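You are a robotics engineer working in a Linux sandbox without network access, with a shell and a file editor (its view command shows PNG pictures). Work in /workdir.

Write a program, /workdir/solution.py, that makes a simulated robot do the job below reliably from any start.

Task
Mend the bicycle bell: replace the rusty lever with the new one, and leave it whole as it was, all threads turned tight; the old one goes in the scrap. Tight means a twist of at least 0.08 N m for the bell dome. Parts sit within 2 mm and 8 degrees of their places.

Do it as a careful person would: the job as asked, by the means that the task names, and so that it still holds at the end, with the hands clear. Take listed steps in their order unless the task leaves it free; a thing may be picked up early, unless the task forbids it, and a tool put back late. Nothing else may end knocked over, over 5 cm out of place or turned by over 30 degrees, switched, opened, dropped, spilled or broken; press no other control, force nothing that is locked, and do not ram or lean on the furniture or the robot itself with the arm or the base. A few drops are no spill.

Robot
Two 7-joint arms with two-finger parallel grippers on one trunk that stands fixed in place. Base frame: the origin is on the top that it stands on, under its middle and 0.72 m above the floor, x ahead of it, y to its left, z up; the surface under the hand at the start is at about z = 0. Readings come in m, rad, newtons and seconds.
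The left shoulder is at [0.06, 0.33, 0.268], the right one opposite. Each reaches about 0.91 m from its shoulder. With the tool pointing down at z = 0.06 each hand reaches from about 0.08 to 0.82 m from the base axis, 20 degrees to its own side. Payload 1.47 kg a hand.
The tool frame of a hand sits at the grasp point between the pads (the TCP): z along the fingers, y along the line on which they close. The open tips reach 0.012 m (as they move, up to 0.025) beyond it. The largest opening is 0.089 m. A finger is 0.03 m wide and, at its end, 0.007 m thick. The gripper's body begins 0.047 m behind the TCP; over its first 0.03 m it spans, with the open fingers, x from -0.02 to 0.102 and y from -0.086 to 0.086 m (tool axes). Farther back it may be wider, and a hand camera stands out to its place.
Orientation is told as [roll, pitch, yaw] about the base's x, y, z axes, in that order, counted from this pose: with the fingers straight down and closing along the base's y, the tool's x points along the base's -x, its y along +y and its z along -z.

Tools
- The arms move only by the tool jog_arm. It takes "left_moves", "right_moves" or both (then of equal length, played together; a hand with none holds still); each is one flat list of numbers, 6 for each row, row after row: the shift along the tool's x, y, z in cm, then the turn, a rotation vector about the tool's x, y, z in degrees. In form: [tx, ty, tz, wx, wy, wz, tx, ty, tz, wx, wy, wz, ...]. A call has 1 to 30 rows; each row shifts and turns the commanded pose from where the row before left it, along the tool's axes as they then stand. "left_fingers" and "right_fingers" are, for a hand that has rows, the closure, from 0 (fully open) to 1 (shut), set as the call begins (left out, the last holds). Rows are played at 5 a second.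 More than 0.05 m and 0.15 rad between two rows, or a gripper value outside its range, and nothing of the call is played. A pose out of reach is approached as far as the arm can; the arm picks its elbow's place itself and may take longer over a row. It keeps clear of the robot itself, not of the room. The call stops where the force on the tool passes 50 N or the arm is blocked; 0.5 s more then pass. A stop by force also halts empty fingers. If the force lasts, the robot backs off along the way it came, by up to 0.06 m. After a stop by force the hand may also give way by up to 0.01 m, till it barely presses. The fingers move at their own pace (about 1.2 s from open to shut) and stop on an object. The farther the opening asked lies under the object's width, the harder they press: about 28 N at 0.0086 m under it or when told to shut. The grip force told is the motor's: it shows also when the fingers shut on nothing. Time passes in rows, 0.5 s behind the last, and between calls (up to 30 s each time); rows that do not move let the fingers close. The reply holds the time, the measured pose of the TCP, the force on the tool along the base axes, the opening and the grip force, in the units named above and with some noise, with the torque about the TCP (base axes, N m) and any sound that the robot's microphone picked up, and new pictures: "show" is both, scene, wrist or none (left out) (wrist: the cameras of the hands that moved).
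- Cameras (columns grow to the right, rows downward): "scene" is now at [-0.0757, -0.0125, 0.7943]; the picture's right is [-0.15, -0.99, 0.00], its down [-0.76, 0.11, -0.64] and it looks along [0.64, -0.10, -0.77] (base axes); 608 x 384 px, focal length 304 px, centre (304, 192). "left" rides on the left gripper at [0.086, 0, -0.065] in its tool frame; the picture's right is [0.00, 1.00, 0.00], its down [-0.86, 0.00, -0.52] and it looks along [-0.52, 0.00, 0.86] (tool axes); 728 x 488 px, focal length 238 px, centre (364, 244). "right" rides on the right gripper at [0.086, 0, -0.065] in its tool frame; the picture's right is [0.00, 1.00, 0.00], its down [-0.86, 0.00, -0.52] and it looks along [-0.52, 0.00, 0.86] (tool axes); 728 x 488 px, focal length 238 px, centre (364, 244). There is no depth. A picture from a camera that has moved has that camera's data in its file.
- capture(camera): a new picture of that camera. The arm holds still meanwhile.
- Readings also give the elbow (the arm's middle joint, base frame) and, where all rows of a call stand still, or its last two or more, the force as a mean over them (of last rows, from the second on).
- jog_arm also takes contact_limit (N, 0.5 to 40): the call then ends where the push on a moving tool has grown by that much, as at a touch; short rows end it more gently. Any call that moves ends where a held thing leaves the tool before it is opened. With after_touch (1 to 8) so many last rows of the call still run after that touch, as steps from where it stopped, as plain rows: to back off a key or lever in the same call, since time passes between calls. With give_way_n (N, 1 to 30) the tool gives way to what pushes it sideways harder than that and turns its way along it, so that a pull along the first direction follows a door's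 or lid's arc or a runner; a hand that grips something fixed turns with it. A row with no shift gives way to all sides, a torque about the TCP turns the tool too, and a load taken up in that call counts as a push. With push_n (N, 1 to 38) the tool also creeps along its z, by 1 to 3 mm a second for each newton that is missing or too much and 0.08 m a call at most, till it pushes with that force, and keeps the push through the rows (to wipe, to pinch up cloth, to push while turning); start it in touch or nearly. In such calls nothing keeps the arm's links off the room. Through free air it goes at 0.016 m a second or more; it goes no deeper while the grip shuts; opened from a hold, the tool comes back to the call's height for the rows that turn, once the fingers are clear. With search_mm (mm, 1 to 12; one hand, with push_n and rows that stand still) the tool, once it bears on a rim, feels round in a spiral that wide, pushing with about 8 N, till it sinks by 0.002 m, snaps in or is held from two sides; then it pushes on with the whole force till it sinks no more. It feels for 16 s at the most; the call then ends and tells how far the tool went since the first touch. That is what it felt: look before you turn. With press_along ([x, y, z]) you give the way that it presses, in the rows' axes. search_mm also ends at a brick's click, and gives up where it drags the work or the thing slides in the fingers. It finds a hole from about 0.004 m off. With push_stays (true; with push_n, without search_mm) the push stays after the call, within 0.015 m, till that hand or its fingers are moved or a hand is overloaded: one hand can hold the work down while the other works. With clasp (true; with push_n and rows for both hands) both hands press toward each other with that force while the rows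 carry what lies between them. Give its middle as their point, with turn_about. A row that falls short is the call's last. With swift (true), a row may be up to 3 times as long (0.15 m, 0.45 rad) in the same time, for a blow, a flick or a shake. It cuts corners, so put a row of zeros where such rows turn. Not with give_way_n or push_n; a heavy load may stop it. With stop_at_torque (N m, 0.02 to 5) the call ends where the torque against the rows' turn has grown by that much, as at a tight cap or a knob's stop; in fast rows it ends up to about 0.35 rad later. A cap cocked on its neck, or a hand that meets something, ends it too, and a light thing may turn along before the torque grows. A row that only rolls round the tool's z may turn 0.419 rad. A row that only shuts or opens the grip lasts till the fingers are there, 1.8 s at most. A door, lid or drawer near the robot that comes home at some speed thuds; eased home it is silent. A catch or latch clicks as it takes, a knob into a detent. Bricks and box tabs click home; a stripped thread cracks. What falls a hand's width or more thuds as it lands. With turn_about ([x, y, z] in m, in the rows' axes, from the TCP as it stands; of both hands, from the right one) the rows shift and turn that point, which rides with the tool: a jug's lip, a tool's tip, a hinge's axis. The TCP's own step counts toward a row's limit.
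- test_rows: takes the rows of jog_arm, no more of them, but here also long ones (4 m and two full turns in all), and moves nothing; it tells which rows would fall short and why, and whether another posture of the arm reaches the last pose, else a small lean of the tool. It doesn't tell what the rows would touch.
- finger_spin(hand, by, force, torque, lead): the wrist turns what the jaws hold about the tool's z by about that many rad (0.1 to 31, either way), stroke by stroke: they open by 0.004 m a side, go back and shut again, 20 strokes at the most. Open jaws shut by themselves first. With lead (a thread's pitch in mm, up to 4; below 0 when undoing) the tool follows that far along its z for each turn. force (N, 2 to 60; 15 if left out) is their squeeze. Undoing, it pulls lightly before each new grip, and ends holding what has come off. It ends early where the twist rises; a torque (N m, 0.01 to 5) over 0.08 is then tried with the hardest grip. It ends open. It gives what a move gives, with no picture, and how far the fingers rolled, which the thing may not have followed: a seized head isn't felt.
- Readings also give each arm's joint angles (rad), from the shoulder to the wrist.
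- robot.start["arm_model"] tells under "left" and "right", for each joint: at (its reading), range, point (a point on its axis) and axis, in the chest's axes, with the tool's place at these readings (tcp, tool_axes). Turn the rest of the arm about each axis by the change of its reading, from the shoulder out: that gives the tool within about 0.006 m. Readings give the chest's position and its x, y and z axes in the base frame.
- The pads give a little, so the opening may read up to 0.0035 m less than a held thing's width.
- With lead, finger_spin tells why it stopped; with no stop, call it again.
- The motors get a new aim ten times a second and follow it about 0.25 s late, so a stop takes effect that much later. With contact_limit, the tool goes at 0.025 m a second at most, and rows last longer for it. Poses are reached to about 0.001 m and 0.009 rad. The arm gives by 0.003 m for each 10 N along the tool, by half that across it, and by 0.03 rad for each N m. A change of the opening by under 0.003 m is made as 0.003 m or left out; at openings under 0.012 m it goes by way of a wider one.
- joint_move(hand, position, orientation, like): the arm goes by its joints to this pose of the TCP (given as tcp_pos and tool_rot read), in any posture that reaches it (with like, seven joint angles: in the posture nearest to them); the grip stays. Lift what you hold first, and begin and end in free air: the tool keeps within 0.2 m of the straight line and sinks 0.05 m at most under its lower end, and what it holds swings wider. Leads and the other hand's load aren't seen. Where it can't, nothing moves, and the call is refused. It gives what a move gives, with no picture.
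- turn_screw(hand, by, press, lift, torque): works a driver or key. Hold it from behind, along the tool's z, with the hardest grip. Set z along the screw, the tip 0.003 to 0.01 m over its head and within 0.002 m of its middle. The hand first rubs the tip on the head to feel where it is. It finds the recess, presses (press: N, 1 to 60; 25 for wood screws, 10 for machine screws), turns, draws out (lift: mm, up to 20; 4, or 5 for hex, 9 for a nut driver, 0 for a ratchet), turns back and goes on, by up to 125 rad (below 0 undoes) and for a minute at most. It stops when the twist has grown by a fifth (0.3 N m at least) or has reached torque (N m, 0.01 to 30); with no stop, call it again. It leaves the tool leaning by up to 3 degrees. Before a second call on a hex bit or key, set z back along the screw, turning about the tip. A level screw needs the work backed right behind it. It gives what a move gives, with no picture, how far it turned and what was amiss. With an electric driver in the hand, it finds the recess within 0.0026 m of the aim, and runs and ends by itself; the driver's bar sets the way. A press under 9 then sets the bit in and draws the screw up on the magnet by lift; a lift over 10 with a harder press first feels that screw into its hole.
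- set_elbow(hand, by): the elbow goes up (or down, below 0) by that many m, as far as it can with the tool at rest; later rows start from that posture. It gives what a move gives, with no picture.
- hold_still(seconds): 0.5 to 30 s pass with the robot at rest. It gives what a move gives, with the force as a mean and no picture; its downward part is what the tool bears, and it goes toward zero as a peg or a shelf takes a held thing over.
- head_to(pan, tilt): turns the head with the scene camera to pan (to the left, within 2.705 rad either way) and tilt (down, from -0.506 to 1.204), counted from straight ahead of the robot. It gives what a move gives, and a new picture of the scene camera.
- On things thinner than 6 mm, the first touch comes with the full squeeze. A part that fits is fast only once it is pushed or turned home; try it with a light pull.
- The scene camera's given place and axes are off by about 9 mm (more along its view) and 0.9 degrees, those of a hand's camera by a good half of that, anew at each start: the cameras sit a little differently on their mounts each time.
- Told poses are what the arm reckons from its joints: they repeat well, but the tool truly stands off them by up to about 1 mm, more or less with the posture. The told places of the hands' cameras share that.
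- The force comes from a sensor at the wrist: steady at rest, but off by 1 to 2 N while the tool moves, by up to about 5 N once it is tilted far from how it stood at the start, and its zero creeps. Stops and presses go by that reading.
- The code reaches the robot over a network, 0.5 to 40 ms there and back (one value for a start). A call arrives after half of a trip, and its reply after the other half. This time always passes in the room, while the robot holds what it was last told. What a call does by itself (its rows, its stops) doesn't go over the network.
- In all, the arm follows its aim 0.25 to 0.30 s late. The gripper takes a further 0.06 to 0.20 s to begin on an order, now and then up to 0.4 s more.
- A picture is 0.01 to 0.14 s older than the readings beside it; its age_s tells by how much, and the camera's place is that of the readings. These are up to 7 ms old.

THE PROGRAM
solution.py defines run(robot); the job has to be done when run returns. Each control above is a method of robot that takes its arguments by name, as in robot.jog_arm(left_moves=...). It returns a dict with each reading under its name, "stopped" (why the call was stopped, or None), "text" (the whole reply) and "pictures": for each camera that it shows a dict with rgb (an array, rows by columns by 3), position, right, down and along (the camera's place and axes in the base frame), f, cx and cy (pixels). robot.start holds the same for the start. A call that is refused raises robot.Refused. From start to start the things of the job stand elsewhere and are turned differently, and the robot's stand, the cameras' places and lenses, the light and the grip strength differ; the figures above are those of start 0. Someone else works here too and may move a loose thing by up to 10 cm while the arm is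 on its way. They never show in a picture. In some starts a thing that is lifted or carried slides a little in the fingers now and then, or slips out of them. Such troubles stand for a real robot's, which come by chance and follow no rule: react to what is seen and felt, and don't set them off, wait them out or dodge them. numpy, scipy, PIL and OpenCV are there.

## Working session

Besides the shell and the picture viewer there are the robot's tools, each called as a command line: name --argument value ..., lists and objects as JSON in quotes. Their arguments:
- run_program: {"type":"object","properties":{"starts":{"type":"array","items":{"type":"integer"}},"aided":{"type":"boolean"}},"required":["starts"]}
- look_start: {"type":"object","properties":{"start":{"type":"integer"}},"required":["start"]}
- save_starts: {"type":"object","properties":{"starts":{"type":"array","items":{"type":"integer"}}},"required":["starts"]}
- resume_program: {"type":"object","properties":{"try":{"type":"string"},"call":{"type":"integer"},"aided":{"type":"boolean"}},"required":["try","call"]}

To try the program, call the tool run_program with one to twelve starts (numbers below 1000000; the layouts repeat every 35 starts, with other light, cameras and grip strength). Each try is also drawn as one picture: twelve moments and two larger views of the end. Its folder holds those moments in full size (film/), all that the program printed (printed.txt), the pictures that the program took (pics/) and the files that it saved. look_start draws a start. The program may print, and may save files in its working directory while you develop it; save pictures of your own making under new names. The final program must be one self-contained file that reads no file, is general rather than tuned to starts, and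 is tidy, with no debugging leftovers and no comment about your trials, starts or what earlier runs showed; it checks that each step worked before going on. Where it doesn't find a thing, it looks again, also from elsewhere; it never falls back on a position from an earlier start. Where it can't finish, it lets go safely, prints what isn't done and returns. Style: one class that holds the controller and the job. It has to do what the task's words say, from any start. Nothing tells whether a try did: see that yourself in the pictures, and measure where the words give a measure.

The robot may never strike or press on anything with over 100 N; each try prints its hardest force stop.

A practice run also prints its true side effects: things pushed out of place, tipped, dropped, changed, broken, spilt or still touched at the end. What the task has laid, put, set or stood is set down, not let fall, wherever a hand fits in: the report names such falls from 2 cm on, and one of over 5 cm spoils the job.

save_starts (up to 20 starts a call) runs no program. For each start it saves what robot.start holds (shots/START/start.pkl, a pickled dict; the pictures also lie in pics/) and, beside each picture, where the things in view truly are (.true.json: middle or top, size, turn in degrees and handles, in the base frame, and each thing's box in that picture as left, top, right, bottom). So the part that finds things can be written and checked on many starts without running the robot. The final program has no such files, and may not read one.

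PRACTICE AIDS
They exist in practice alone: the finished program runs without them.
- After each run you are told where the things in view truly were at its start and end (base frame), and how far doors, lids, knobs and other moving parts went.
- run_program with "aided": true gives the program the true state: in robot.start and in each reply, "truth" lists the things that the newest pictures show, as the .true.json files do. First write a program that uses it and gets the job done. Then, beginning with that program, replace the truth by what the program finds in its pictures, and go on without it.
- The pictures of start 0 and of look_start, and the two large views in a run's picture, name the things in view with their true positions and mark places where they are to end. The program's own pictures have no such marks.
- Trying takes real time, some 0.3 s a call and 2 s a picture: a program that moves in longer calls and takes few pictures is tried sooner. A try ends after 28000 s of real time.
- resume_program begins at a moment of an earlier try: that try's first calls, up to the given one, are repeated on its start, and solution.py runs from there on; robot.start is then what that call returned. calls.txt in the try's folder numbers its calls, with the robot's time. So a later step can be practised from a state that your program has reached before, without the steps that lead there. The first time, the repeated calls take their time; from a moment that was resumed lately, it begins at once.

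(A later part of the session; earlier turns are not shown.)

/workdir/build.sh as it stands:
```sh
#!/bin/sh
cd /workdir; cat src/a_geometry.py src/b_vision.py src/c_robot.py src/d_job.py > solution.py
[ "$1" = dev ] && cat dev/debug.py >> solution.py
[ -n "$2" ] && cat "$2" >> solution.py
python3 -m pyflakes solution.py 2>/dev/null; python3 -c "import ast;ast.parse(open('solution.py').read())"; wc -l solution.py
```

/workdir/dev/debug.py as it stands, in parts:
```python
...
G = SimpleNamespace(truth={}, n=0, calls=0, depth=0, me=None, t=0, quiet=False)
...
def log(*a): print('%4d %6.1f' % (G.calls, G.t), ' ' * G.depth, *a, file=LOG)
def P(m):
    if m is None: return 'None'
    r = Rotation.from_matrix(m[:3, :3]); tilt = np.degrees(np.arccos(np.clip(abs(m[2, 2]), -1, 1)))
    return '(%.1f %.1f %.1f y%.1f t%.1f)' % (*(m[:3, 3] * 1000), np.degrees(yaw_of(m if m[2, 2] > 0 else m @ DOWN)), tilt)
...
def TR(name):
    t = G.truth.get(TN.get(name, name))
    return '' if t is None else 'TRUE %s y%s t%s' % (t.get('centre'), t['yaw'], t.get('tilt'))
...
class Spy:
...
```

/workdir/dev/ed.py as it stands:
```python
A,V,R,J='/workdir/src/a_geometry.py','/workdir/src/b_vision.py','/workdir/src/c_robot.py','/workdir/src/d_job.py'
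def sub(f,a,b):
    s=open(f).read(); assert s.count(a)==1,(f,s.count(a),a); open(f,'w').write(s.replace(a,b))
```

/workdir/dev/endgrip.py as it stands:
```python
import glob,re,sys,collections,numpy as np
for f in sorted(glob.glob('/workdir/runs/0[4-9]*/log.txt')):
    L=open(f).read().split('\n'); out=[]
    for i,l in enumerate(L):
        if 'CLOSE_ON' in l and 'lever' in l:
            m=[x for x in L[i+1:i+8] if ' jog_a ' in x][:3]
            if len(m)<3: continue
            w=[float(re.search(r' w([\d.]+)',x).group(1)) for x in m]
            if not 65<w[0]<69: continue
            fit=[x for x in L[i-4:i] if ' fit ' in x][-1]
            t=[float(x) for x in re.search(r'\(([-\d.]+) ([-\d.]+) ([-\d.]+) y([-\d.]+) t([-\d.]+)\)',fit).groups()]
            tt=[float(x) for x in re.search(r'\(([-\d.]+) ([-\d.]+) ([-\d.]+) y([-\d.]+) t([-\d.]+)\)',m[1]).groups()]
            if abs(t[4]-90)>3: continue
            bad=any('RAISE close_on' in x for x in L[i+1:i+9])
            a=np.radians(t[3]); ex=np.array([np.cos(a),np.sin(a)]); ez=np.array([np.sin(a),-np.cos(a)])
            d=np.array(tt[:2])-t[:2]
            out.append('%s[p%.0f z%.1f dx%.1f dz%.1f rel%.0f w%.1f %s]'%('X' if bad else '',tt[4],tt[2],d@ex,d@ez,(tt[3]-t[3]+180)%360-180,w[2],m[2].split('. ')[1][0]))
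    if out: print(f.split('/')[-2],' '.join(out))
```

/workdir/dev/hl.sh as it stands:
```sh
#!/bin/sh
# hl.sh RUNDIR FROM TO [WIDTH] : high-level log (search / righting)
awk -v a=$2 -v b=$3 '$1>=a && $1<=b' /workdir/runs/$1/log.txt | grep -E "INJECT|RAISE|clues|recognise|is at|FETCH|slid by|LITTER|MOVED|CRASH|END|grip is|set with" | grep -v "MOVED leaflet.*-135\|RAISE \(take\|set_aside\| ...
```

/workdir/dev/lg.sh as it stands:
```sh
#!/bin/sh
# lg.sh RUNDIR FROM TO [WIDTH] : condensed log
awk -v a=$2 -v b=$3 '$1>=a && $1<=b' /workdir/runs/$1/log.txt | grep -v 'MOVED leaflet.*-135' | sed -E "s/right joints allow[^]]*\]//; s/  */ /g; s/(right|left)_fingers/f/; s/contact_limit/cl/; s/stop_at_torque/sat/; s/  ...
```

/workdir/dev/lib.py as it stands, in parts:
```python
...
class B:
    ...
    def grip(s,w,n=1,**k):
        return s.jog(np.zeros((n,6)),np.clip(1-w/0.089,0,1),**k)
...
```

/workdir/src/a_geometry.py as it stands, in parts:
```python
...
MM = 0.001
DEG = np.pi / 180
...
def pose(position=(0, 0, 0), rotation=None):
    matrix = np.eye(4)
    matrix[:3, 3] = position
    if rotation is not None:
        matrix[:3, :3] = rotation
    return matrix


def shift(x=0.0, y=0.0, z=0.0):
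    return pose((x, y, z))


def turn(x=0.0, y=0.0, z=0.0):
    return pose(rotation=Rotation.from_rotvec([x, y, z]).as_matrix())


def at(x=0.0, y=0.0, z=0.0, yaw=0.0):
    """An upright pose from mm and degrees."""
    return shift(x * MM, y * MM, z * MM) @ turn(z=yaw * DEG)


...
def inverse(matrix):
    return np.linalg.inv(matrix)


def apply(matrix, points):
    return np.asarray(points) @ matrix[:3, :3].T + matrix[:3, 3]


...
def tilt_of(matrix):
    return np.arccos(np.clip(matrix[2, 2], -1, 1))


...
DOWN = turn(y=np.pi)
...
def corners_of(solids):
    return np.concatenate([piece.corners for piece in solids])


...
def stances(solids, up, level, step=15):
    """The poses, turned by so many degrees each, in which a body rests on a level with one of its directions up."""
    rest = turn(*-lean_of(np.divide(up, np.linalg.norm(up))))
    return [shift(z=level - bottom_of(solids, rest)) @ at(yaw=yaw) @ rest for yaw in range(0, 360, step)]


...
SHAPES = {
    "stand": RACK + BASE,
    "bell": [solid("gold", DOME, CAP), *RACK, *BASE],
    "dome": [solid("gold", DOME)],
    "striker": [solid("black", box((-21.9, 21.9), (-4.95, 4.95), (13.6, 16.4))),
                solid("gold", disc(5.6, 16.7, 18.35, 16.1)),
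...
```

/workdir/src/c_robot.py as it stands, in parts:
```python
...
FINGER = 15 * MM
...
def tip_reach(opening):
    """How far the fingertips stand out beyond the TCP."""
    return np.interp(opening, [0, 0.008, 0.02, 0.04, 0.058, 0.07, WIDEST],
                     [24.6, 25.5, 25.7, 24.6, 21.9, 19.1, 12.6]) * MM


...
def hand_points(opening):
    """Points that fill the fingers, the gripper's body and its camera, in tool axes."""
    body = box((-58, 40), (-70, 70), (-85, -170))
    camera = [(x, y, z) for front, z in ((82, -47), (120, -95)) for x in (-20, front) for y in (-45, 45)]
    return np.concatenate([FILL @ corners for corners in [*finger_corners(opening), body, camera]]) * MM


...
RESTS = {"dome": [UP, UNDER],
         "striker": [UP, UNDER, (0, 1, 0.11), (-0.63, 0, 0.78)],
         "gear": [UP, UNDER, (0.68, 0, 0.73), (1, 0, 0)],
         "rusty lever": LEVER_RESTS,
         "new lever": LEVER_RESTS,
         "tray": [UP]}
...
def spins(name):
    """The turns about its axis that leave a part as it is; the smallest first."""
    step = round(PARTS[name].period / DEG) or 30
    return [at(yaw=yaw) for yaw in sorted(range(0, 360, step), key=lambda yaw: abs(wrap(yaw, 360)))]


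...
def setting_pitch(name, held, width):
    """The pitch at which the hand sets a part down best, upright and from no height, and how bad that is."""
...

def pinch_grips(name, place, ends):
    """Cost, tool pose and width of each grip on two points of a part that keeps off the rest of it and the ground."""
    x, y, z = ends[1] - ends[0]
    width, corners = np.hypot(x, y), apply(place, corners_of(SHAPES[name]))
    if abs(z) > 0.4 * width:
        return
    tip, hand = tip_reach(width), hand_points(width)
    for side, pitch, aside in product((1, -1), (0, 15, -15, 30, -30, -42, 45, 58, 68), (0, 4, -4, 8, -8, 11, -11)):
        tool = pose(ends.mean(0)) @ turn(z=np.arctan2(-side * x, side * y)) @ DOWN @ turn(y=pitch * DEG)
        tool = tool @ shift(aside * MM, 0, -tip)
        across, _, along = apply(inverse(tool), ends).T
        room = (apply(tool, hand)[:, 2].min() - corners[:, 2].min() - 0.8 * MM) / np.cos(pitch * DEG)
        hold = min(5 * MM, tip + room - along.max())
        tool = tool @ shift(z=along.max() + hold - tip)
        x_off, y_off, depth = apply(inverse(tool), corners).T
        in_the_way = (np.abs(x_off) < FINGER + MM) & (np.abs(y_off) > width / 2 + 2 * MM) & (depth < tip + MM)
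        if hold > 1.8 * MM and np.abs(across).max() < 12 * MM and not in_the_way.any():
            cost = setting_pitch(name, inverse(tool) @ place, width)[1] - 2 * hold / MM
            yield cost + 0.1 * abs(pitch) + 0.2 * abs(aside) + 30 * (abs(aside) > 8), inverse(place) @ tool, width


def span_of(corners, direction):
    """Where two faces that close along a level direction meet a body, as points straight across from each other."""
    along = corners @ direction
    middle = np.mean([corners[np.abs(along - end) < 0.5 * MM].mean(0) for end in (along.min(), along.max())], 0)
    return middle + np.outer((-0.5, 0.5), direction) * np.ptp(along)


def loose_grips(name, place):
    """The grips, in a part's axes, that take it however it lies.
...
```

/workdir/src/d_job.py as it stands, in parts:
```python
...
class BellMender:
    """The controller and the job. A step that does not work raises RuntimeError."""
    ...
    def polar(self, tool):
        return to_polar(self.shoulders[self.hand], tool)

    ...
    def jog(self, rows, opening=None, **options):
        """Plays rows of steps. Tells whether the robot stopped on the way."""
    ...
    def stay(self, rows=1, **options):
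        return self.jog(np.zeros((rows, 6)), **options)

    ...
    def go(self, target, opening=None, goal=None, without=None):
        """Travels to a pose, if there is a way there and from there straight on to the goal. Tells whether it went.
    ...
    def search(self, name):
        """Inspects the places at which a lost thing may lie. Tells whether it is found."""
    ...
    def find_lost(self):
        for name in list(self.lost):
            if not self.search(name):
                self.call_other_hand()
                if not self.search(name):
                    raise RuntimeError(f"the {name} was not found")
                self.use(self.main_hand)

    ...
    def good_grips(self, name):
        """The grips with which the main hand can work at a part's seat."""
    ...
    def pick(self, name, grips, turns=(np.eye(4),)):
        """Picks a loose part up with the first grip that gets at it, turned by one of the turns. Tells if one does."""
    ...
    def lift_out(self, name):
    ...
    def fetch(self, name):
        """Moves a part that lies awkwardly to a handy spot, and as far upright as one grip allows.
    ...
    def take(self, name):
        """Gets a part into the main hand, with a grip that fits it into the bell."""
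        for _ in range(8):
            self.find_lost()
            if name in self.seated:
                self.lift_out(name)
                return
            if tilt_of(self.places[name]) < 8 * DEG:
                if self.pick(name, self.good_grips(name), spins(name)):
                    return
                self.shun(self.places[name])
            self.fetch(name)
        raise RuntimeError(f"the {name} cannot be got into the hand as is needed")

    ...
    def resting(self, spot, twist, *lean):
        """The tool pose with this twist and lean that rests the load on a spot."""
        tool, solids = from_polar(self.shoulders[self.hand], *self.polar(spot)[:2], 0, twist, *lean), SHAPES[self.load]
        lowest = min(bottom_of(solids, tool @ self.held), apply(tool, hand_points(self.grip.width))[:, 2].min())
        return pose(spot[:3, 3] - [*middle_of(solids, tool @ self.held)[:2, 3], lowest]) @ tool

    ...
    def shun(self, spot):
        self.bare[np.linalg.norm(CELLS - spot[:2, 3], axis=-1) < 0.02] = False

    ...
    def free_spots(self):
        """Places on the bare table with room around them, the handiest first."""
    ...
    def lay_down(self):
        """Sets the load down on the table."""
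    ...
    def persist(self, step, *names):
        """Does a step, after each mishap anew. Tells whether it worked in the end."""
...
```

```bash
cd /workdir && cp -r src src_before_roll && python3 - <<'E'
exec(open('/workdir/dev/ed.py').read())
sub(R, """    width, corners = np.hypot(x, y), apply(place, corners_of(SHAPES[name]))
    if abs(z) > 0.4 * width:
        return
""", """    width, corners = np.linalg.norm((x, y, z)), apply(place, corners_of(SHAPES[name]))
    if abs(z) > 0.37 * width:
        return
""")
sub(R, """        tool = pose(ends.mean(0)) @ turn(z=np.arctan2(-side * x, side * y)) @ DOWN @ turn(y=pitch * DEG)
        tool = tool @ shift(aside * MM, 0, -tip)
""", """        tool = pose(ends.mean(0)) @ turn(z=np.arctan2(-side * x, side * y)) @ turn(x=np.arcsin(side * z / width))
        tool = tool @ DOWN @ turn(y=pitch * DEG) @ shift(aside * MM, 0, -tip)
""")
E
cat > dev/t_grips.py <<'E'
import sys
src=''.join(open('/workdir/%s/'%sys.argv[1]+f).read() for f in ('a_geometry.py','b_vision.py','c_robot.py','d_job.py'))
exec(src)
for name in ('new lever','striker','gear','dome'):
  for up in RESTS[name]:
    place=stances(SHAPES[name],up,0,360)[0]
    g=[x for _,x in zip(range(7),loose_grips(name,place))]; o=[]
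    for x in g:
        T=place@x.tool; h=inverse(x.tool); pp,c=setting_pitch(name,h,x.width)
        o.append('w%.0f p%.0f r%.0f>%.0f t%.0f'%(x.width*1e3,np.degrees(np.arctan2(T[2,0],-T[2,2])),np.degrees(np.arcsin(T[2,1])),pp/DEG,tilt_of(DOWN@turn(y=pp)@h)/DEG))
    print(name,up,' | '.join(o[::2]))
E
python3 dev/t_grips.py src_before_roll > /tmp/a; python3 dev/t_grips.py src > /tmp/b; diff /tmp/a /tmp/b
```

```text
2,3c2,3
< new lever (0, 1, 0) w55 p-30 r0>58 t6 | w55 p-0 r0>72 t19 | w55 p-0 r0>68 t23 | w55 p30 r0>-42 t19
< new lever (-0.31, -0.95, 0) w57 p-0 r-0>72 t19 | w57 p-0 r-0>68 t23 | w57 p-0 r-0>68 t23 | w57 p-0 r0>-42 t48
---
> new lever (0, 1, 0) w57 p-0 r13>72 t18 | w57 p-0 r13>68 t21 | w57 p-0 r13>68 t21 | w57 p-0 r-13>-42 t47
> new lever (-0.31, -0.95, 0) w6 p-0 r0>0 t90 | w6 p-0 r0>0 t90 | w14 p-0 r0>0 t90 | w6 p-0 r0>0 t90
5c5
< new lever (0, -0.56, -0.83) w57 p-15 r0>68 t64 | w57 p0 r0>70 t77 | w57 p0 r0>69 t78 | w57 p-42 r0>68 t37
---
> new lever (0, -0.56, -0.83) w57 p-15 r2>68 t64 | w57 p-0 r2>70 t77 | w57 p-0 r2>68 t79 | w57 p15 r-2>-42 t90
9c9
< striker (-0.63, 0, 0.78) w11 p15 r-0>-24 t0 | w11 p-0 r-0>-39 t0 | w11 p-30 r0>9 t0 | w11 p15 r-0>-24 t0
---
> striker (-0.63, 0, 0.78) w11 p15 r0>-24 t0 | w11 p-0 r0>-39 t0 | w11 p-30 r-0>9 t0 | w11 p15 r0>-24 t0
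11c11
< gear (0, 0, -1) w20 p-15 r0>69 t96 | w20 p-15 r0>69 t96 | w20 p-15 r0>69 t96 | w20 p-15 r0>69 t96
---
> gear (0, 0, -1) w20 p-15 r0>69 t96 | w20 p-15 r0>69 t96 | w20 p-15 r-0>69 t96 | w20 p-15 r0>69 t96
15c15
< dome (0, 0, -1) w57 p-42 r0>72 t66 | w57 p-42 r0>72 t66 | w57 p-42 r0>72 t66 | w57 p-42 r0>72 t66
---
> dome (0, 0, -1) w57 p-42 r0>72 t66 | w57 p-42 r0>72 t66 | w57 p-42 r0>72 t66 | w57 p-42 r-0>72 t66
```

```bash
cd /workdir && python3 - <<'E'
exec(open('/workdir/dev/ed.py').read())
sub(R, """    tip, hand = tip_reach(width), hand_points(width)
""", """    tip, hand, roll = tip_reach(width), hand_points(width), np.arcsin(z / width) * (abs(z) > 0.15 * width)
""")
sub(R, "turn(x=np.arcsin(side * z / width))", "turn(x=side * roll)")
E
python3 dev/t_grips.py src > /tmp/b; diff /tmp/a /tmp/b | grep lever; ./build.sh dev dev/x_res.py
```

```text
< new lever (0, 1, 0) w55 p-30 r0>58 t6 | w55 p-0 r0>72 t19 | w55 p-0 r0>68 t23 | w55 p30 r0>-42 t19
> new lever (0, 1, 0) w57 p-0 r13>72 t18 | w57 p-0 r13>68 t21 | w57 p-0 r13>68 t21 | w57 p-0 r-13>-42 t47
1902 solution.py
```

resume_program --try "085_start1192" --call 312 --aided true

```text
start 1192: the program ran to its end; ended at 584 s after 73 calls; force stops 0; side effects: none; picture: runs/090_start1192/film.png
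truly, at the start (base frame, m): new lever middle [0.538, 0.09, 0.007], turned -49.0 degrees; bell dome middle [0.509, 0.269, 0.084], turned 45.0 degrees; rusty lever middle [0.525, 0.245, 0.073], turned 45.0 degrees; bikebell scrap top [0.686, 0.46, 0.004], turned 45.0 degrees; leaflet middle [0.365, 0.476, 0.133], turned 58.0 degrees
truly, at the end (base frame, m): new lever middle [0.525, 0.245, 0.073], turned 45.0 degrees; double gear middle [0.34, 0.16, 0.006], turned 21.0 degrees; striker middle [0.44, 0.14, 0.009], turned 27.0 degrees; bell dome middle [0.52, 0.4, 0.013], turned 62.0 degrees; rusty lever middle [0.683, 0.454, 0.015], turned -169.0 degrees; bikebell scrap top [0.686, 0.46, 0.004], turned 45.0 degrees; leaflet middle [0.365, 0.476, 0.133], turned 58.0 degrees; scrap middle [0.686, 0.46, 0.012], turned 45.0 degrees
085_start1192 install new lever True TRUE [0.525, 0.245, 0.073] y45.0 t0
```

```bash
cd /workdir; python3 dev/endgrip.py | grep 090_ | tr ']' '\n' | cut -c1-80; sh dev/hl.sh 090_start1192 312 900 130 | grep -v "recognise\|clues" | head -20; cat dev/x_right.py
```

```text
090_start1192 [p13 z30.0 dx12.4 dz9.4 rel84 w57.3 l

327 is at (547 150 4 y167 t90) tilt 90 mid (539 159 11 y0 t0) False TRUE [0.54,0.159,0.011] y-12 t90
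327 FETCH new lever
344 MOVED new lever [0.539,0.16,0.015] -78 20 -> [0.538,0.154,0.007] -81 0
364 is at (547 158 -0 y169 t0) tilt 0 mid (538 153 6 y0 t0) False TRUE [0.538,0.154,0.007] y-81 t0
385 END real 109 s cpu 24

def run(robot):
    m = BellMender(Spy(robot)); rng = np.random.default_rng(int(robot.start['pictures']['scene']['rgb'].astype('int64').sum()) + SEED)
    try:
        m.persist(m.survey, 'tray', 'new lever')
        for n in ('dome', 'striker', 'gear'): m.persist(m.set_aside, n)
        for name in rng.permutation(NAMES):
            name = str(name); m.persist(m.take, name)
            for k in range(3):
                if not m.load: break
                for _ in range(20):
                    a = rng.uniform(0, 360); T = m.places['stand'] @ at(yaw=a) @ at(rng.uniform(20, 70), 0, 100)
                    if m.go(m.resting(T, m.polar(m.tool())[3], 0, 0)): break
                log('INJECT', name, P(m.tool() @ m.held)); m.load = None; m.lost[name] = m.tool() @ m.held
                m.jog([[.003 * rng.normal(), .003 * rng.normal(), 0, 0, 0, 0]] * 3, opening=m.grip.opening + .005); m.stay(3)
                c = G.calls; t = TR(name); ok = m.persist(m.take, name); print(c, name, t[5:], ok, G.calls - c)
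            if m.load: m.lay_down()
            elif name in m.lost: m.lost.pop(name)
    except Exception as e: log('CRASH', traceback.format_exc()); print('CRASH', repr(e))
SEED, NAMES, CAP_CALLS, ATTEMPTS = 1, ['striker', 'gear', 'new lever', 'dome'], 1500, 4
```

```bash
cd /workdir && cat > dev/x_lever.py <<'E'

def run(robot):
    m = BellMender(Spy(robot)); rng = np.random.default_rng(int(robot.start['pictures']['scene']['rgb'].astype('int64').sum()) + SEED)
    try:
        m.persist(m.survey, 'tray', 'new lever')
        name = 'new lever'; m.persist(m.take, name)
        for k in range(6):
            if not m.load: break
            spots = m.free_spots()
            for _ in range(20):
                T = spots[rng.integers(0, 30)] @ at(z=100)
                if m.go(m.resting(T, m.polar(m.tool())[3], rng.choice([-25, 25]) * DEG, 0)): break
            log('INJECT', name, P(m.tool() @ m.held)); m.load = None; m.lost[name] = m.tool() @ m.held
            m.jog([[.003 * rng.normal(), .003 * rng.normal(), 0, 0, 0, 0]] * 3, opening=m.grip.opening + .005); m.stay(3)
            c = G.calls; t = TR(name); ok = m.persist(m.take, name); print(c, t.split()[-1], ok, G.calls - c)
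        if m.load: m.lay_down()
    except Exception as e: log('CRASH', traceback.format_exc()); print('CRASH', repr(e))
SEED, CAP_CALLS, ATTEMPTS = 1, 900, 5
E
./build.sh dev dev/x_lever.py
```

```text
1906 solution.py
```

run_program --starts '[1192,236,1035,1202,1203,1204,1207,1231]' --aided true

```text
start 1192: the program ran to its end; ended at 877 s after 594 calls; force stops 0; side effects: none; picture: runs/091_start1192/film.png
truly, at the start (base frame, m): new lever middle [0.538, 0.09, 0.007], turned -49.0 degrees; bell dome middle [0.509, 0.269, 0.084], turned 45.0 degrees; rusty lever middle [0.525, 0.245, 0.073], turned 45.0 degrees; bikebell scrap top [0.686, 0.46, 0.004], turned 45.0 degrees; leaflet middle [0.365, 0.476, 0.133], turned 58.0 degrees
truly, at the end (base frame, m): new lever middle [0.44, 0.14, 0.007], turned -84.0 degrees; bell dome middle [0.509, 0.269, 0.084], turned 45.0 degrees; rusty lever middle [0.525, 0.245, 0.073], turned 45.0 degrees; bikebell scrap top [0.686, 0.46, 0.004], turned 45.0 degrees; leaflet middle [0.365, 0.476, 0.133], turned 58.0 degrees; scrap middle [0.686, 0.46, 0.012], turned 45.0 degrees
Mishap: the fingers did not get hold of the new lever.
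113 t0 True 41
158 t163 True 99
261 t0 True 41
Mishap: the new lever slipped out of the fingers.
306 t90 True 112
422 t143 True 82
508 t90 True 77

start 236: the program ran to its end; ended at 576 s after 385 calls; force stops 0; side effects: none; picture: runs/091_start236/film.png
truly, at the start (base frame, m): new lever middle [0.588, 0.032, 0.007], turned 127.0 degrees; bell dome middle [0.45, -0.07, 0.084], turned 0.0 degrees; rusty lever middle [0.444, -0.098, 0.073], turned 0.0 degrees; bikebell scrap top [0.71, -0.06, 0.004], turned 0.0 degrees; leaflet middle [0.574, 0.243, 0.133], turned -9.0 degrees
truly, at the end (base frame, m): new lever middle [0.44, -0.184, 0.007], turned -46.0 degrees; bell dome middle [0.45, -0.07, 0.084], turned 0.0 degrees; rusty lever middle [0.444, -0.098, 0.073], turned 0.0 degrees; bikebell scrap top [0.71, -0.06, 0.004], turned 0.0 degrees; scrap middle [0.71, -0.06, 0.012], turned 0.0 degrees; leaflet middle [0.35, 0.551, 0.133], turned 180.0 degrees; leaflet middle [0.574, 0.243, 0.133], turned -9.0 degrees
53 t0 True 42
99 t90 True 59
162 t0 True 42
208 t0 True 40
252 t0 True 41
297 t90 True 79

start 1035: the program ran to its end; ended at 1057 s after 708 calls; force stops 0; side effects: none; picture: runs/091_start1035/film.png
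truly, at the start (base frame, m): new lever middle [0.178, -0.225, 0.007], turned 97.0 degrees; bell dome middle [0.28, -0.3, 0.084], turned -90.0 degrees; rusty lever middle [0.252, -0.294, 0.073], turned -90.0 degrees; bikebell scrap top [0.29, -0.56, 0.004], turned -90.0 degrees; leaflet middle [0.537, -0.41, 0.133], turned -96.0 degrees; scrap middle [0.29, -0.56, 0.012], turned -90.0 degrees
truly, at the end (base frame, m): new lever middle [0.381, -0.304, 0.007], turned -54.0 degrees; bell dome middle [0.28, -0.3, 0.084], turned -90.0 degrees; rusty lever middle [0.252, -0.294, 0.073], turned -90.0 degrees; bikebell scrap top [0.29, -0.56, 0.004], turned -90.0 degrees; leaflet middle [0.537, -0.41, 0.133], turned -96.0 degrees; scrap middle [0.29, -0.56, 0.012], turned -90.0 degrees
Mishap: the fingers did not get hold of the new lever.
Mishap: the new lever slipped out of the fingers.
76 t143 True 187
267 t0 True 42
313 t0 True 41
Mishap: the new lever slipped out of the fingers.
358 t90 True 145
Mishap: the new lever slipped out of the fingers.
507 t90 True 146
657 t0 True 42

start 1202: the program ran to its end; ended at 826 s after 574 calls; force stops 0; side effects: none; picture: runs/091_start1202/film.png
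truly, at the start (base frame, m): new lever middle [0.379, 0.0, 0.007], turned 48.0 degrees; bell dome middle [0.55, -0.07, 0.084], turned 0.0 degrees; rusty lever middle [0.544, -0.098, 0.073], turned 0.0 degrees; bikebell scrap top [0.81, -0.06, 0.004], turned 0.0 degrees; leaflet middle [0.64, 0.242, 0.133], turned -4.0 degrees
truly, at the end (base frame, m): new lever middle [0.516, 0.035, 0.013], turned -64.0 degrees; bell dome middle [0.55, -0.07, 0.084], turned 0.0 degrees; rusty lever middle [0.544, -0.098, 0.073], turned 0.0 degrees; bikebell scrap top [0.81, -0.06, 0.004], turned 0.0 degrees; leaflet middle [0.64, 0.242, 0.133], turned -4.0 degrees; scrap middle [0.81, -0.06, 0.012], turned 0.0 degrees
52 t0 True 40
96 t0 True 40
141 t90 True 64
210 t0 True 55
270 t0 True 44
Mishap: the new lever slipped out of the fingers.
319 t90 True 252
CRASH RuntimeError('the new lever slipped out of the fingers')

start 1203: the program ran to its end; ended at 631 s after 437 calls; force stops 0; side effects: none; picture: runs/091_start1203/film.png
truly, at the start (base frame, m): new lever middle [0.363, -0.376, 0.007], turned 114.0 degrees; bell dome middle [0.28, -0.3, 0.084], turned -90.0 degrees; rusty lever middle [0.252, -0.294, 0.073], turned -90.0 degrees; bikebell scrap top [0.29, -0.56, 0.004], turned -90.0 degrees; leaflet middle [0.6, -0.359, 0.133], turned -85.0 degrees; scrap middle [0.29, -0.56, 0.012], turned -90.0 degrees
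truly, at the end (base frame, m): new lever middle [0.381, -0.299, 0.007], turned 164.0 degrees; bell dome middle [0.28, -0.3, 0.084], turned -90.0 degrees; rusty lever middle [0.252, -0.294, 0.073], turned -90.0 degrees; bikebell scrap top [0.29, -0.56, 0.004], turned -90.0 degrees; leaflet middle [0.6, -0.359, 0.133], turned -85.0 degrees; scrap middle [0.29, -0.56, 0.012], turned -90.0 degrees
58 t90 True 64
Mishap: the fingers did not get hold of the new lever.
127 t0 True 100
231 t0 True 43
278 t0 True 41
323 t0 True 40
367 t90 True 61

start 1204: the program ran to its end; ended at 115 s after 77 calls; force stops 0; side effects: none; picture: runs/091_start1204/film.png
truly, at the start (base frame, m): new lever middle [0.11, -0.175, 0.007], turned 134.0 degrees; bell dome middle [0.28, -0.3, 0.084], turned -90.0 degrees; rusty lever middle [0.252, -0.294, 0.073], turned -90.0 degrees; bikebell scrap top [0.29, -0.56, 0.004], turned -90.0 degrees; leaflet middle [0.539, -0.274, 0.133], turned -75.0 degrees; scrap middle [0.29, -0.56, 0.012], turned -90.0 degrees
truly, at the end (base frame, m): new lever middle [0.291, -0.179, 0.005], turned -90.0 degrees; bell dome middle [0.28, -0.3, 0.084], turned -90.0 degrees; rusty lever middle [0.252, -0.294, 0.073], turned -90.0 degrees; bikebell scrap top [0.29, -0.56, 0.004], turned -90.0 degrees; leaflet middle [0.539, -0.274, 0.133], turned -75.0 degrees
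CRASH RuntimeError('the new lever slipped out of the fingers')

start 1207: the program ran to its end; ended at 1064 s after 673 calls; force stops 0; side effects: none; picture: runs/091_start1207/film.png
truly, at the start (base frame, m): new lever middle [0.6, -0.18, 0.007], turned 43.0 degrees; bell dome middle [0.55, -0.07, 0.084], turned 0.0 degrees; rusty lever middle [0.544, -0.098, 0.073], turned 0.0 degrees; bikebell scrap top [0.81, -0.06, 0.004], turned 0.0 degrees; leaflet middle [0.626, 0.248, 0.133], turned -2.0 degrees
truly, at the end (base frame, m): new lever middle [0.448, -0.09, 0.011], turned 39.0 degrees; bell dome middle [0.55, -0.07, 0.084], turned 0.0 degrees; rusty lever middle [0.545, -0.097, 0.073], turned 6.0 degrees; bikebell scrap top [0.81, -0.06, 0.004], turned 0.0 degrees; scrap middle [0.81, -0.06, 0.012], turned 0.0 degrees; leaflet middle [0.626, 0.248, 0.133], turned -2.0 degrees
52 t163 True 85
Mishap: the new lever slipped out of the fingers.
141 t90 True 118
263 t0 True 40
307 t143 True 80
391 t0 True 41
Mishap: the new lever slipped out of the fingers.
Mishap: the new lever slipped out of the fingers.
Mishap: the fingers did not get hold of the new lever.
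Mishap: the fingers did not get hold of the new lever.
Mishap: the new lever slipped out of the fingers.
436 t90 False 237

start 1231: the program ran to its end; ended at 1307 s after 847 calls; force stops 0; side effects: none; picture: runs/091_start1231/film.png
truly, at the start (base frame, m): new lever middle [0.632, 0.147, 0.007], turned -18.0 degrees; bell dome middle [0.509, 0.269, 0.084], turned 45.0 degrees; rusty lever middle [0.525, 0.245, 0.073], turned 45.0 degrees; bikebell scrap top [0.686, 0.46, 0.004], turned 45.0 degrees; leaflet middle [0.368, 0.444, 0.133], turned 55.0 degrees; scrap middle [0.686, 0.46, 0.012], turned 45.0 degrees
truly, at the end (base frame, m): new lever middle [0.535, 0.159, 0.007], turned -140.0 degrees; bell dome middle [0.509, 0.269, 0.084], turned 45.0 degrees; rusty lever middle [0.525, 0.246, 0.073], turned 50.0 degrees; bikebell scrap top [0.686, 0.46, 0.004], turned 45.0 degrees; leaflet middle [0.368, 0.444, 0.133], turned 55.0 degrees; scrap middle [0.686, 0.46, 0.012], turned 45.0 degrees
70 t0 True 39
Mishap: the new lever cannot be got into the hand as is needed.
114 t90 True 466
584 t0 True 41
Mishap: the fingers did not get hold of the new lever.
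630 t90 True 94
728 t90 True 65
798 t0 True 40
```

```bash
cd /workdir && cat > dev/gripfate.py <<'E'
import glob,re,sys
pat=r'\(([-\d.]+) ([-\d.]+) ([-\d.]+) y([-\d.]+) t([-\d.]+)\)'
for f in sorted(glob.glob('/workdir/runs/%s*/log.txt'%sys.argv[1])):
    L=open(f).read().split('\n'); out=[]
    idx=[i for i,l in enumerate(L) if 'CLOSE_ON' in l]
    for i,j in zip(idx,idx[1:]+[len(L)]):
        m=[x for x in L[i+1:i+8] if ' jog_a ' in x][:3]
        if len(m)<3: continue
        w=[float(re.search(r' w([\d.]+)',x).group(1)) for x in m]
        fit=[x for x in L[i-4:i] if ' fit ' in x][-1]; tt=re.search(r' t(\d+)$',fit.strip())
        seg=L[i:j]; fate='ok'; k=[n for n,x in enumerate(seg) if 'LET_GO' in x or 'INJECT' in x]; seg2=seg[:k[0]] if k else seg
        if any('RAISE close_on' in x for x in seg2): fate='MISS'
        elif any('slipped' in x for x in seg2): fate='SLIP'
        elif any('has_slid True' in x for x in seg2): fate='slid'
        nxt=[x for x in seg if 'is at' in x]; t2=re.search(r' t(\d+)$',nxt[0].strip())[1] if nxt else '0'
        if tt[1]=='0' and fate=='ok' and w[0]<20: continue
        out.append('%s:t%s p%.0f o%.0f w%.0f %s>%s'%(L[i].split()[0],tt[1],float(re.search(pat,m[1])[5]),w[0],w[2],fate,t2))
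    print(f.split('/')[-2][9:],' | '.join(out))
E
python3 dev/gripfate.py 091
```

```text
1035 112:t143 p15 o68 w47 MISS>163 | 142:t163 p15 o18 w7 ok>90 | 178:t90 p13 o68 w57 SLIP>90 | 223:t90 p13 o68 w57 ok>0 | 396:t90 p13 o68 w57 SLIP>90 | 446:t90 p0 o17 w6 ok>90 | 479:t90 p1 o68 w58 ok>0 | 545:t90 p13 o68 w57 SLIP>163 | 592:t163 p42 o18 w7 ok>90 | 629:t90 p12 o68 w57 ok>0
1192 46:t0 p0 o18 w0 MISS>0 | 195:t163 p30 o18 w7 slid>90 | 234:t90 p13 o68 w57 ok>0 | 342:t90 p12 o68 w57 SLIP>90 | 391:t90 p13 o68 w57 ok>0 | 458:t143 p0 o68 w58 slid>0 | 545:t90 p13 o68 w57 ok>0Traceback (most recent call last):
  File "/workdir/dev/gripfate.py", line 15, in <module>
    nxt=[x for x in seg if 'is at' in x]; t2=re.search(r' t(\d+)$',nxt[0].strip())[1] if nxt else '0'
                                             ~~~~~~~~~~~~~~~~~~~~~~~~~~~~~~~~~~~~~^^^
TypeError: 'NoneType' object is not subscriptable
```

```bash
cd /workdir && sed -i "s/t2=re.search(r' t(\\\\d+)\$',nxt\[0\].strip())\[1\] if nxt else '0'/t2=(re.search(r' t(\\\\d+)\$',nxt[0].strip()) or '??')[1] if nxt else '0'/; s/tt=re.search(r' t(\\\\d+)\$',fit.strip())/tt=re.search(r' t(\\\\d+)\$',fit.strip()) or '??'/" dev/gripfate.py && python3 dev/gripfate.py 091 | tail -6; sh dev/lg.sh 091_start1035 178 190 170 | grep -v "look v"
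```

```text
1202 181:t90 p12 o68 w57 ok>0 | 358:t90 p0 o18 w6 slid>90 | 409:t90 p0 o17 w6 ok>90 | 454:t90 p0 o17 w6 ok>90 | 499:t90 p0 o17 w6 SLIP>90 | 544:t90 p0 o68 w58 ok>0 | 567:t0 p0 o18 w7 SLIP>0
1203 95:t90 p0 o68 w58 ok>0 | 162:t0 p6 o18 w0 MISS>0 | 405:t90 p13 o68 w57 ok>0
1204 51:t0 p15 o18 w7 slid>0 | 71:t0 p6 o18 w7 SLIP>0
1207 91:t163 p0 o18 w7 slid>0 | 178:t90 p12 o68 w57 ok>90 | 217:t90 p0 o68 w58 SLIP>0 | 345:t143 p15 o68 w56 ok>0 | 472:t90 p0 o17 w6 ok>90 | 507:t90 p13 o68 w58 SLIP>90 | 553:t90 p13 o68 w58 SLIP>90 | 663:t90 p13 o67 w57 SLIP>0
1231 153:t90 p0 o17 w6 ok>90 | 189:t90 p0 o17 w6 ok>90 | 224:t90 p0 o17 w6 ok>90 | 259:t90 p0 o16 w6 ok>90 | 294:t90 p0 o17 w6 ok>90 | 329:t90 p0 o17 w6 ok>90 | 365:t90 p0 o17 w6 ok>90 | 400:t90 p0 o17 w6 ok>90 | 438:t90 p0 o17 w6 ok>90 | 472:t90 p0 o17 w6 ok>90 | 506:t90 p0 o17 w6 ok>90 | 539:t90 p12 o68 w56 slid>0 | 668:t90 p13 o68 w57 ok>0 | 765:t90 p0 o68 w58 ok>0
236 135:t90 p12 o68 w58 ok>0 | 333:t90 p12 o68 w57 ok>0
 178 273.5 fit new lever v31 share 0.83 (367.7 -294.2 4.8 y44.9 t90.0) moved [0.3 0.0 0.2 0.0 -0.8 -0.0] TRUE [0.379, -0.292, 0.011] y-134.0 t90
 178 273.5 fit new lever v31 share 0.81 (367.7 -294.2 4.8 y44.9 t90.0) moved [0.3 0.0 0.2 0.0 -0.8 -0.0] TRUE [0.379, -0.292, 0.011] y-134.0 t90
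 178 273.5 -> confirm True
 178 273.5 CLOSE_ON new lever
 179 274.6 . r 1 {f: 0.24} (380.3 -278.2 59.3 y129.0 t12.7) F [-0.4 0. 0.1] Tz 0.0 w67.6 
 180 276.6 . r 7 {cl: 4} (374.4 -282.4 29.4 y128.5 t12.7) F [-0.2 0.2 0.1] Tz 0.01 w67.6 
 181 277.9 . r 1 {f: 0.47} (374.3 -282.4 29.4 y128.5 t12.7) F [-0.2 0.1 0.] Tz 0.0 w57.1 
 182 280.3 . r 9 {cl: 10} (382.3 -275.9 73.7 y128.6 t12.6) F [-0.5 0.1 -0.3] Tz 0.01 w57.1 TRUE [0.386, -0.286, 0.055] y-135.0 t90
 182 280.3 -> pick True
 182 280.3 LAY_DOWN
 182 280.3 REACH_SPOT
 184 282.4 . r 8 (380.8 -252.2 73.4 y121.3 t28.8) F [0.1 0.1 -0.3] Tz -0.03 w46.4 STOP 7 : the held thing left the tool; the commanded pose is now the measured one TRUE [
 184 282.4 RAISE reach_spot the new lever slipped out of the fingers
 184 282.4 RAISE lay_down the new lever slipped out of the fingers
 184 282.4 RAISE fetch the new lever slipped out of the fingers
 184 282.4 RAISE take the new lever slipped out of the fingers
 184 282.4 RECOVER new lever
 185 283.3 . r 1 {f: 0.36} (380.9 -252.2 73.4 y121.3 t28.8) F [-0.1 0.6 0.1] Tz -0.03 w57.7 
 186 286.3 . r 12 {cl: 10} (380.5 -251.6 132.8 y121.3 t28.8) F [-0.3 0. -0.6] Tz 0.0 w57.7 
 186 286.3 USE right
 187 288.4 . r 8 (380.5 -251.2 360.6 y121.3 t28.8) F [-0.4 0.4 -0.1] Tz 0.0 w57.7 
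 188 290.0 . r joint 0 (307.4 -296.5 359.8 y52.8 t0.2) F [0. 0.1 0.2] Tz 0.0 w57.7 
 188 290.0 SEARCH new lever
 189 291.3 . r 1 {f: 0.0} (307.4 -296.5 359.9 y52.8 t0.2) F [-0.1 0.2 0.1] Tz -0.01 w88.4 
```

```bash
cd /workdir && python3 - <<'E'
exec(open('/workdir/dev/ed.py').read())
s=open('/workdir/src/c_robot.py').read()
a=s.index('def pinch_grips'); b=s.index('def span_of')
s=s[:a]+'''def pinch_grips(name, place, ends):
    """Cost, tool pose and width of each grip on two points of a part that keeps off the rest of it and the ground.

    The fingers close level or, where one point is much higher, also straight along the line between the two.
    """
    x, y, z = ends[1] - ends[0]
    slope, corners = np.arctan2(z, np.hypot(x, y)), apply(place, corners_of(SHAPES[name]))
    rolls = () if abs(slope) > 22 * DEG else (0.0, slope) if abs(slope) > 9 * DEG else (0.0,)
    pitches, asides = (0, 15, -15, 30, -30, -42, 45, 58, 68), (0, 4, -4, 8, -8, 11, -11)
    for roll, side in product(rolls, (1, -1)):
        width = np.hypot(x, y) / np.cos(roll)
        tip, hand = tip_reach(width), hand_points(width)
        middle = pose(ends.mean(0)) @ turn(z=np.arctan2(-side * x, side * y)) @ turn(x=side * roll) @ DOWN
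        for pitch, aside in product(pitches, asides):
            tool = middle @ turn(y=pitch * DEG) @ shift(aside * MM, 0, -tip)
            across, _, along = apply(inverse(tool), ends).T
            room = (apply(tool, hand)[:, 2].min() - corners[:, 2].min() - 0.8 * MM) / np.cos(pitch * DEG)
            hold = min(5 * MM, tip + room - along.max())
            tool = tool @ shift(z=along.max() + hold - tip)
            x_off, y_off, depth = apply(inverse(tool), corners).T
            in_the_way = (np.abs(x_off) < FINGER + MM) & (np.abs(y_off) > width / 2 + 2 * MM) & (depth < tip + MM)
            if hold > 1.8 * MM and np.abs(across).max() < 12 * MM and not in_the_way.any():
                cost = setting_pitch(name, inverse(tool) @ place, width)[1] - 2 * hold / MM
                yield cost + 0.1 * abs(pitch) + 0.2 * abs(aside) + 30 * (abs(aside) > 8), inverse(place) @ tool, width


'''+s[b:]
open('/workdir/src/c_robot.py','w').write(s)
sub(J, """        for _ in range(8):
            self.find_lost()
            if name in self.seated:
                self.lift_out(name)
                return
            if tilt_of(self.places[name]) < 8 * DEG:
                if self.pick(name, self.good_grips(name), spins(name)):
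                    return
                self.shun(self.places[name])
            self.fetch(name)
""", """        tilt = 0.0
        for _ in range(8):
            self.find_lost()
            if name in self.seated:
                self.lift_out(name)
                return
            before, tilt = tilt, tilt_of(self.places[name])
            if tilt < 8 * DEG and self.pick(name, self.good_grips(name), spins(name)):
                return
            if min(tilt, abs(tilt - before)) < 8 * DEG:
                self.shun(self.places[name])
            self.fetch(name)
""")
E
sed -i 's/o\[::2\]/o/; s/range(7)/range(12)/' dev/t_grips.py; python3 dev/t_grips.py src | grep lever | sed -n 2,3p; awk 'length>120' src/*.py;  ./build.sh dev dev/x_lever.py
```

```text
new lever (0, 1, 0) w55 p-30 r0>58 t6 | w55 p-15 r0>68 t9 | w55 p-0 r0>72 t19 | w55 p-0 r0>70 t21 | w57 p-0 r13>72 t18 | w55 p-0 r0>68 t23 | w57 p-0 r13>70 t20 | w57 p-0 r13>68 t21 | w55 p-0 r0>68 t23 | w55 p30 r0>-42 t19 | w57 p-0 r13>68 t21 | w55 p-0 r0>68 t23
new lever (-0.31, -0.95, 0) w57 p-0 r-0>72 t19 | w57 p-0 r-0>70 t21 | w57 p-0 r-0>68 t23 | w57 p-0 r-0>68 t23 | w57 p-0 r-0>68 t23 | w57 p-0 r0>-42 t48 | w57 p-0 r0>-42 t48 | w57 p-0 r0>-42 t48 | w57 p-0 r0>-42 t48 | w57 p-0 r0>-42 t48 | w57 p-0 r-0>72 t19 | w57 p-0 r-0>68 t23
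1913 solution.py
```

run_program --starts '[1192,1035,1207,1231,1205,1206,1208,1209]' --aided true

```text
start 1192: the program ran to its end; ended at 658 s after 400 calls; force stops 0; side effects: bikebell lever is still touched; picture: runs/092_start1192/film.png
truly, at the start (base frame, m): new lever middle [0.538, 0.09, 0.007], turned -49.0 degrees; bell dome middle [0.509, 0.269, 0.084], turned 45.0 degrees; rusty lever middle [0.525, 0.245, 0.073], turned 45.0 degrees; bikebell scrap top [0.686, 0.46, 0.004], turned 45.0 degrees; leaflet middle [0.365, 0.476, 0.133], turned 58.0 degrees
truly, at the end (base frame, m): new lever middle [0.547, 0.015, 0.021], turned -144.0 degrees; bell dome middle [0.509, 0.269, 0.084], turned 45.0 degrees; rusty lever middle [0.525, 0.245, 0.073], turned 45.0 degrees
54 t90 True 82
141 t0 True 42
Mishap: the fingers did not get hold of the new lever.
Mishap: the fingers did not get hold of the new lever.
Mishap: the fingers did not get hold of the new lever.
Mishap: the fingers did not get hold of the new lever.
Mishap: the fingers did not get hold of the new lever.
187 t90 False 213

start 1035: the program ran to its end; ended at 934 s after 617 calls; force stops 0; side effects: none; picture: runs/092_start1035/film.png
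truly, at the start (base frame, m): new lever middle [0.178, -0.225, 0.007], turned 97.0 degrees; bell dome middle [0.28, -0.3, 0.084], turned -90.0 degrees; rusty lever middle [0.252, -0.294, 0.073], turned -90.0 degrees; bikebell scrap top [0.29, -0.56, 0.004], turned -90.0 degrees; leaflet middle [0.537, -0.41, 0.133], turned -96.0 degrees; scrap middle [0.29, -0.56, 0.012], turned -90.0 degrees
truly, at the end (base frame, m): new lever middle [0.381, -0.399, 0.007], turned -164.0 degrees; bell dome middle [0.28, -0.3, 0.084], turned -90.0 degrees; rusty lever middle [0.252, -0.294, 0.073], turned -90.0 degrees; bikebell scrap top [0.29, -0.56, 0.004], turned -90.0 degrees; leaflet middle [0.537, -0.41, 0.133], turned -96.0 degrees; scrap middle [0.29, -0.56, 0.012], turned -90.0 degrees
Mishap: the new lever slipped out of the fingers.
76 t90 True 151
231 t90 True 98
Mishap: the fingers did not get hold of the new lever.
333 t0 True 101
438 t0 True 42
484 t90 True 76
564 t0 True 43

start 1207: the program ran to its end; ended at 1420 s after 883 calls; force stops 0; side effects: none; picture: runs/092_start1207/film.png
truly, at the start (base frame, m): new lever middle [0.6, -0.18, 0.007], turned 43.0 degrees; bell dome middle [0.55, -0.07, 0.084], turned 0.0 degrees; rusty lever middle [0.544, -0.098, 0.073], turned 0.0 degrees; bikebell scrap top [0.81, -0.06, 0.004], turned 0.0 degrees; leaflet middle [0.626, 0.248, 0.133], turned -2.0 degrees
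truly, at the end (base frame, m): new lever middle [0.537, 0.041, 0.007], turned -146.0 degrees; bell dome middle [0.55, -0.07, 0.084], turned 0.0 degrees; rusty lever middle [0.544, -0.098, 0.073], turned 0.0 degrees; bikebell scrap top [0.81, -0.06, 0.004], turned 0.0 degrees; leaflet middle [0.626, 0.248, 0.133], turned -2.0 degrees; scrap middle [0.81, -0.06, 0.012], turned 0.0 degrees
Mishap: the new lever slipped out of the fingers.
52 t163 True 146
202 t0 True 43
Mishap: the new lever slipped out of the fingers.
Mishap: the fingers did not get hold of the new lever.
250 t163 True 172
426 t0 True 57
Mishap: the new lever slipped out of the fingers.
Mishap: the new lever slipped out of the fingers.
487 t90 True 156
Mishap: the new lever slipped out of the fingers.
Mishap: the new lever slipped out of the fingers.
647 t90 True 227

start 1231: the program ran to its end; ended at 905 s after 550 calls; force stops 0; side effects: none; picture: runs/092_start1231/film.png
truly, at the start (base frame, m): new lever middle [0.632, 0.147, 0.007], turned -18.0 degrees; bell dome middle [0.509, 0.269, 0.084], turned 45.0 degrees; rusty lever middle [0.525, 0.245, 0.073], turned 45.0 degrees; bikebell scrap top [0.686, 0.46, 0.004], turned 45.0 degrees; leaflet middle [0.368, 0.444, 0.133], turned 55.0 degrees; scrap middle [0.686, 0.46, 0.012], turned 45.0 degrees
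truly, at the end (base frame, m): new lever middle [0.6, 0.219, 0.007], turned -13.0 degrees; bell dome middle [0.509, 0.269, 0.084], turned 45.0 degrees; rusty lever middle [0.525, 0.245, 0.073], turned 46.0 degrees; bikebell scrap top [0.686, 0.46, 0.004], turned 45.0 degrees; scrap middle [0.686, 0.46, 0.012], turned 45.0 degrees; leaflet middle [0.368, 0.444, 0.133], turned 55.0 degrees
53 t0 True 41
98 t163 True 77
Mishap: the fingers did not get hold of the new lever.
Mishap: the fingers did not get hold of the new lever.
Mishap: the new lever slipped out of the fingers.
179 t90 True 192
375 t163 True 78
457 t0 True 39
500 t0 True 40

start 1205: the program ran to its end; ended at 1088 s after 688 calls; force stops 0; side effects: none; picture: runs/092_start1205/film.png
truly, at the start (base frame, m): new lever middle [0.247, -0.213, 0.007], turned -7.0 degrees; bell dome middle [0.28, -0.3, 0.084], turned -90.0 degrees; rusty lever middle [0.252, -0.294, 0.073], turned -90.0 degrees; bikebell scrap top [0.29, -0.56, 0.004], turned -90.0 degrees; leaflet middle [0.583, -0.386, 0.133], turned -103.0 degrees; scrap middle [0.29, -0.56, 0.012], turned -90.0 degrees
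truly, at the end (base frame, m): new lever middle [0.461, -0.219, 0.007], turned -175.0 degrees; bell dome middle [0.28, -0.3, 0.084], turned -90.0 degrees; rusty lever middle [0.252, -0.294, 0.073], turned -90.0 degrees; leaflet middle [0.583, -0.386, 0.133], turned -103.0 degrees; scrap middle [0.29, -0.56, 0.012], turned -90.0 degrees; leaflet middle [0.901, -0.2, 0.133], turned 90.0 degrees
Mishap: the fingers did not get hold of the new lever.
74 t90 True 176
254 t90 True 75
333 t163 True 82
Mishap: the fingers did not get hold of the new lever.
420 t90 True 111
535 t90 True 99
638 t0 True 41

start 1206: the program ran to its end; ended at 1223 s after 767 calls; force stops 0; side effects: none; picture: runs/092_start1206/film.png
truly, at the start (base frame, m): new lever middle [0.299, 0.052, 0.007], turned -108.0 degrees; bell dome middle [0.55, -0.07, 0.084], turned 0.0 degrees; rusty lever middle [0.544, -0.098, 0.073], turned 0.0 degrees; bikebell scrap top [0.81, -0.06, 0.004], turned 0.0 degrees; leaflet middle [0.652, 0.216, 0.133], turned -10.0 degrees
truly, at the end (base frame, m): new lever middle [0.542, 0.039, 0.007], turned 95.0 degrees; bell dome middle [0.55, -0.07, 0.084], turned 0.0 degrees; rusty lever middle [0.544, -0.098, 0.073], turned 0.0 degrees; bikebell scrap top [0.81, -0.06, 0.004], turned 0.0 degrees; leaflet middle [0.652, 0.216, 0.133], turned -10.0 degrees; scrap middle [0.81, -0.06, 0.012], turned 0.0 degrees
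54 t143 True 77
135 t90 True 163
302 t90 True 77
383 t143 True 206
596 t90 True 76
677 t90 True 81

start 1208: the program ran to its end; ended at 92 s after 52 calls; force stops 0; side effects: none; picture: runs/092_start1208/film.png
truly, at the start (base frame, m): new lever middle [0.675, -0.181, 0.007], turned -119.0 degrees; bell dome middle [0.55, -0.07, 0.084], turned 0.0 degrees; rusty lever middle [0.544, -0.098, 0.073], turned 0.0 degrees; bikebell scrap top [0.81, -0.06, 0.004], turned 0.0 degrees; leaflet middle [0.674, 0.148, 0.133], turned 3.0 degrees
truly, at the end (base frame, m): new lever middle [0.376, -0.059, 0.011], turned 11.0 degrees; bell dome middle [0.55, -0.07, 0.084], turned 0.0 degrees; rusty lever middle [0.544, -0.098, 0.073], turned 0.0 degrees; bikebell scrap top [0.81, -0.06, 0.004], turned 0.0 degrees; leaflet middle [0.674, 0.148, 0.133], turned 3.0 degrees
CRASH RuntimeError('the new lever slipped out of the fingers')

start 1209: the program ran to its end; ended at 920 s after 560 calls; force stops 0; side effects: none; picture: runs/092_start1209/film.png
truly, at the start (base frame, m): new lever middle [0.457, -0.208, 0.007], turned -174.0 degrees; bell dome middle [0.55, -0.07, 0.084], turned 0.0 degrees; rusty lever middle [0.544, -0.098, 0.073], turned 0.0 degrees; bikebell scrap top [0.567, -0.191, 0.004], turned 118.0 degrees; leaflet middle [0.69, 0.13, 0.133], turned -13.0 degrees; scrap middle [0.567, -0.191, 0.012], turned 118.0 degrees
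truly, at the end (base frame, m): new lever middle [0.42, -0.02, 0.007], turned 86.0 degrees; bell dome middle [0.55, -0.07, 0.084], turned 0.0 degrees; rusty lever middle [0.544, -0.098, 0.073], turned 0.0 degrees; bikebell scrap top [0.567, -0.191, 0.004], turned 118.0 degrees; scrap middle [0.567, -0.191, 0.012], turned 118.0 degrees; leaflet middle [0.69, 0.13, 0.133], turned -13.0 degrees
53 t90 True 114
171 t90 True 81
256 t0 True 41
301 t0 True 42
Mishap: the fingers did not get hold of the new lever.
Mishap: the fingers did not get hold of the new lever.
347 t0 True 122
473 t90 True 78
```

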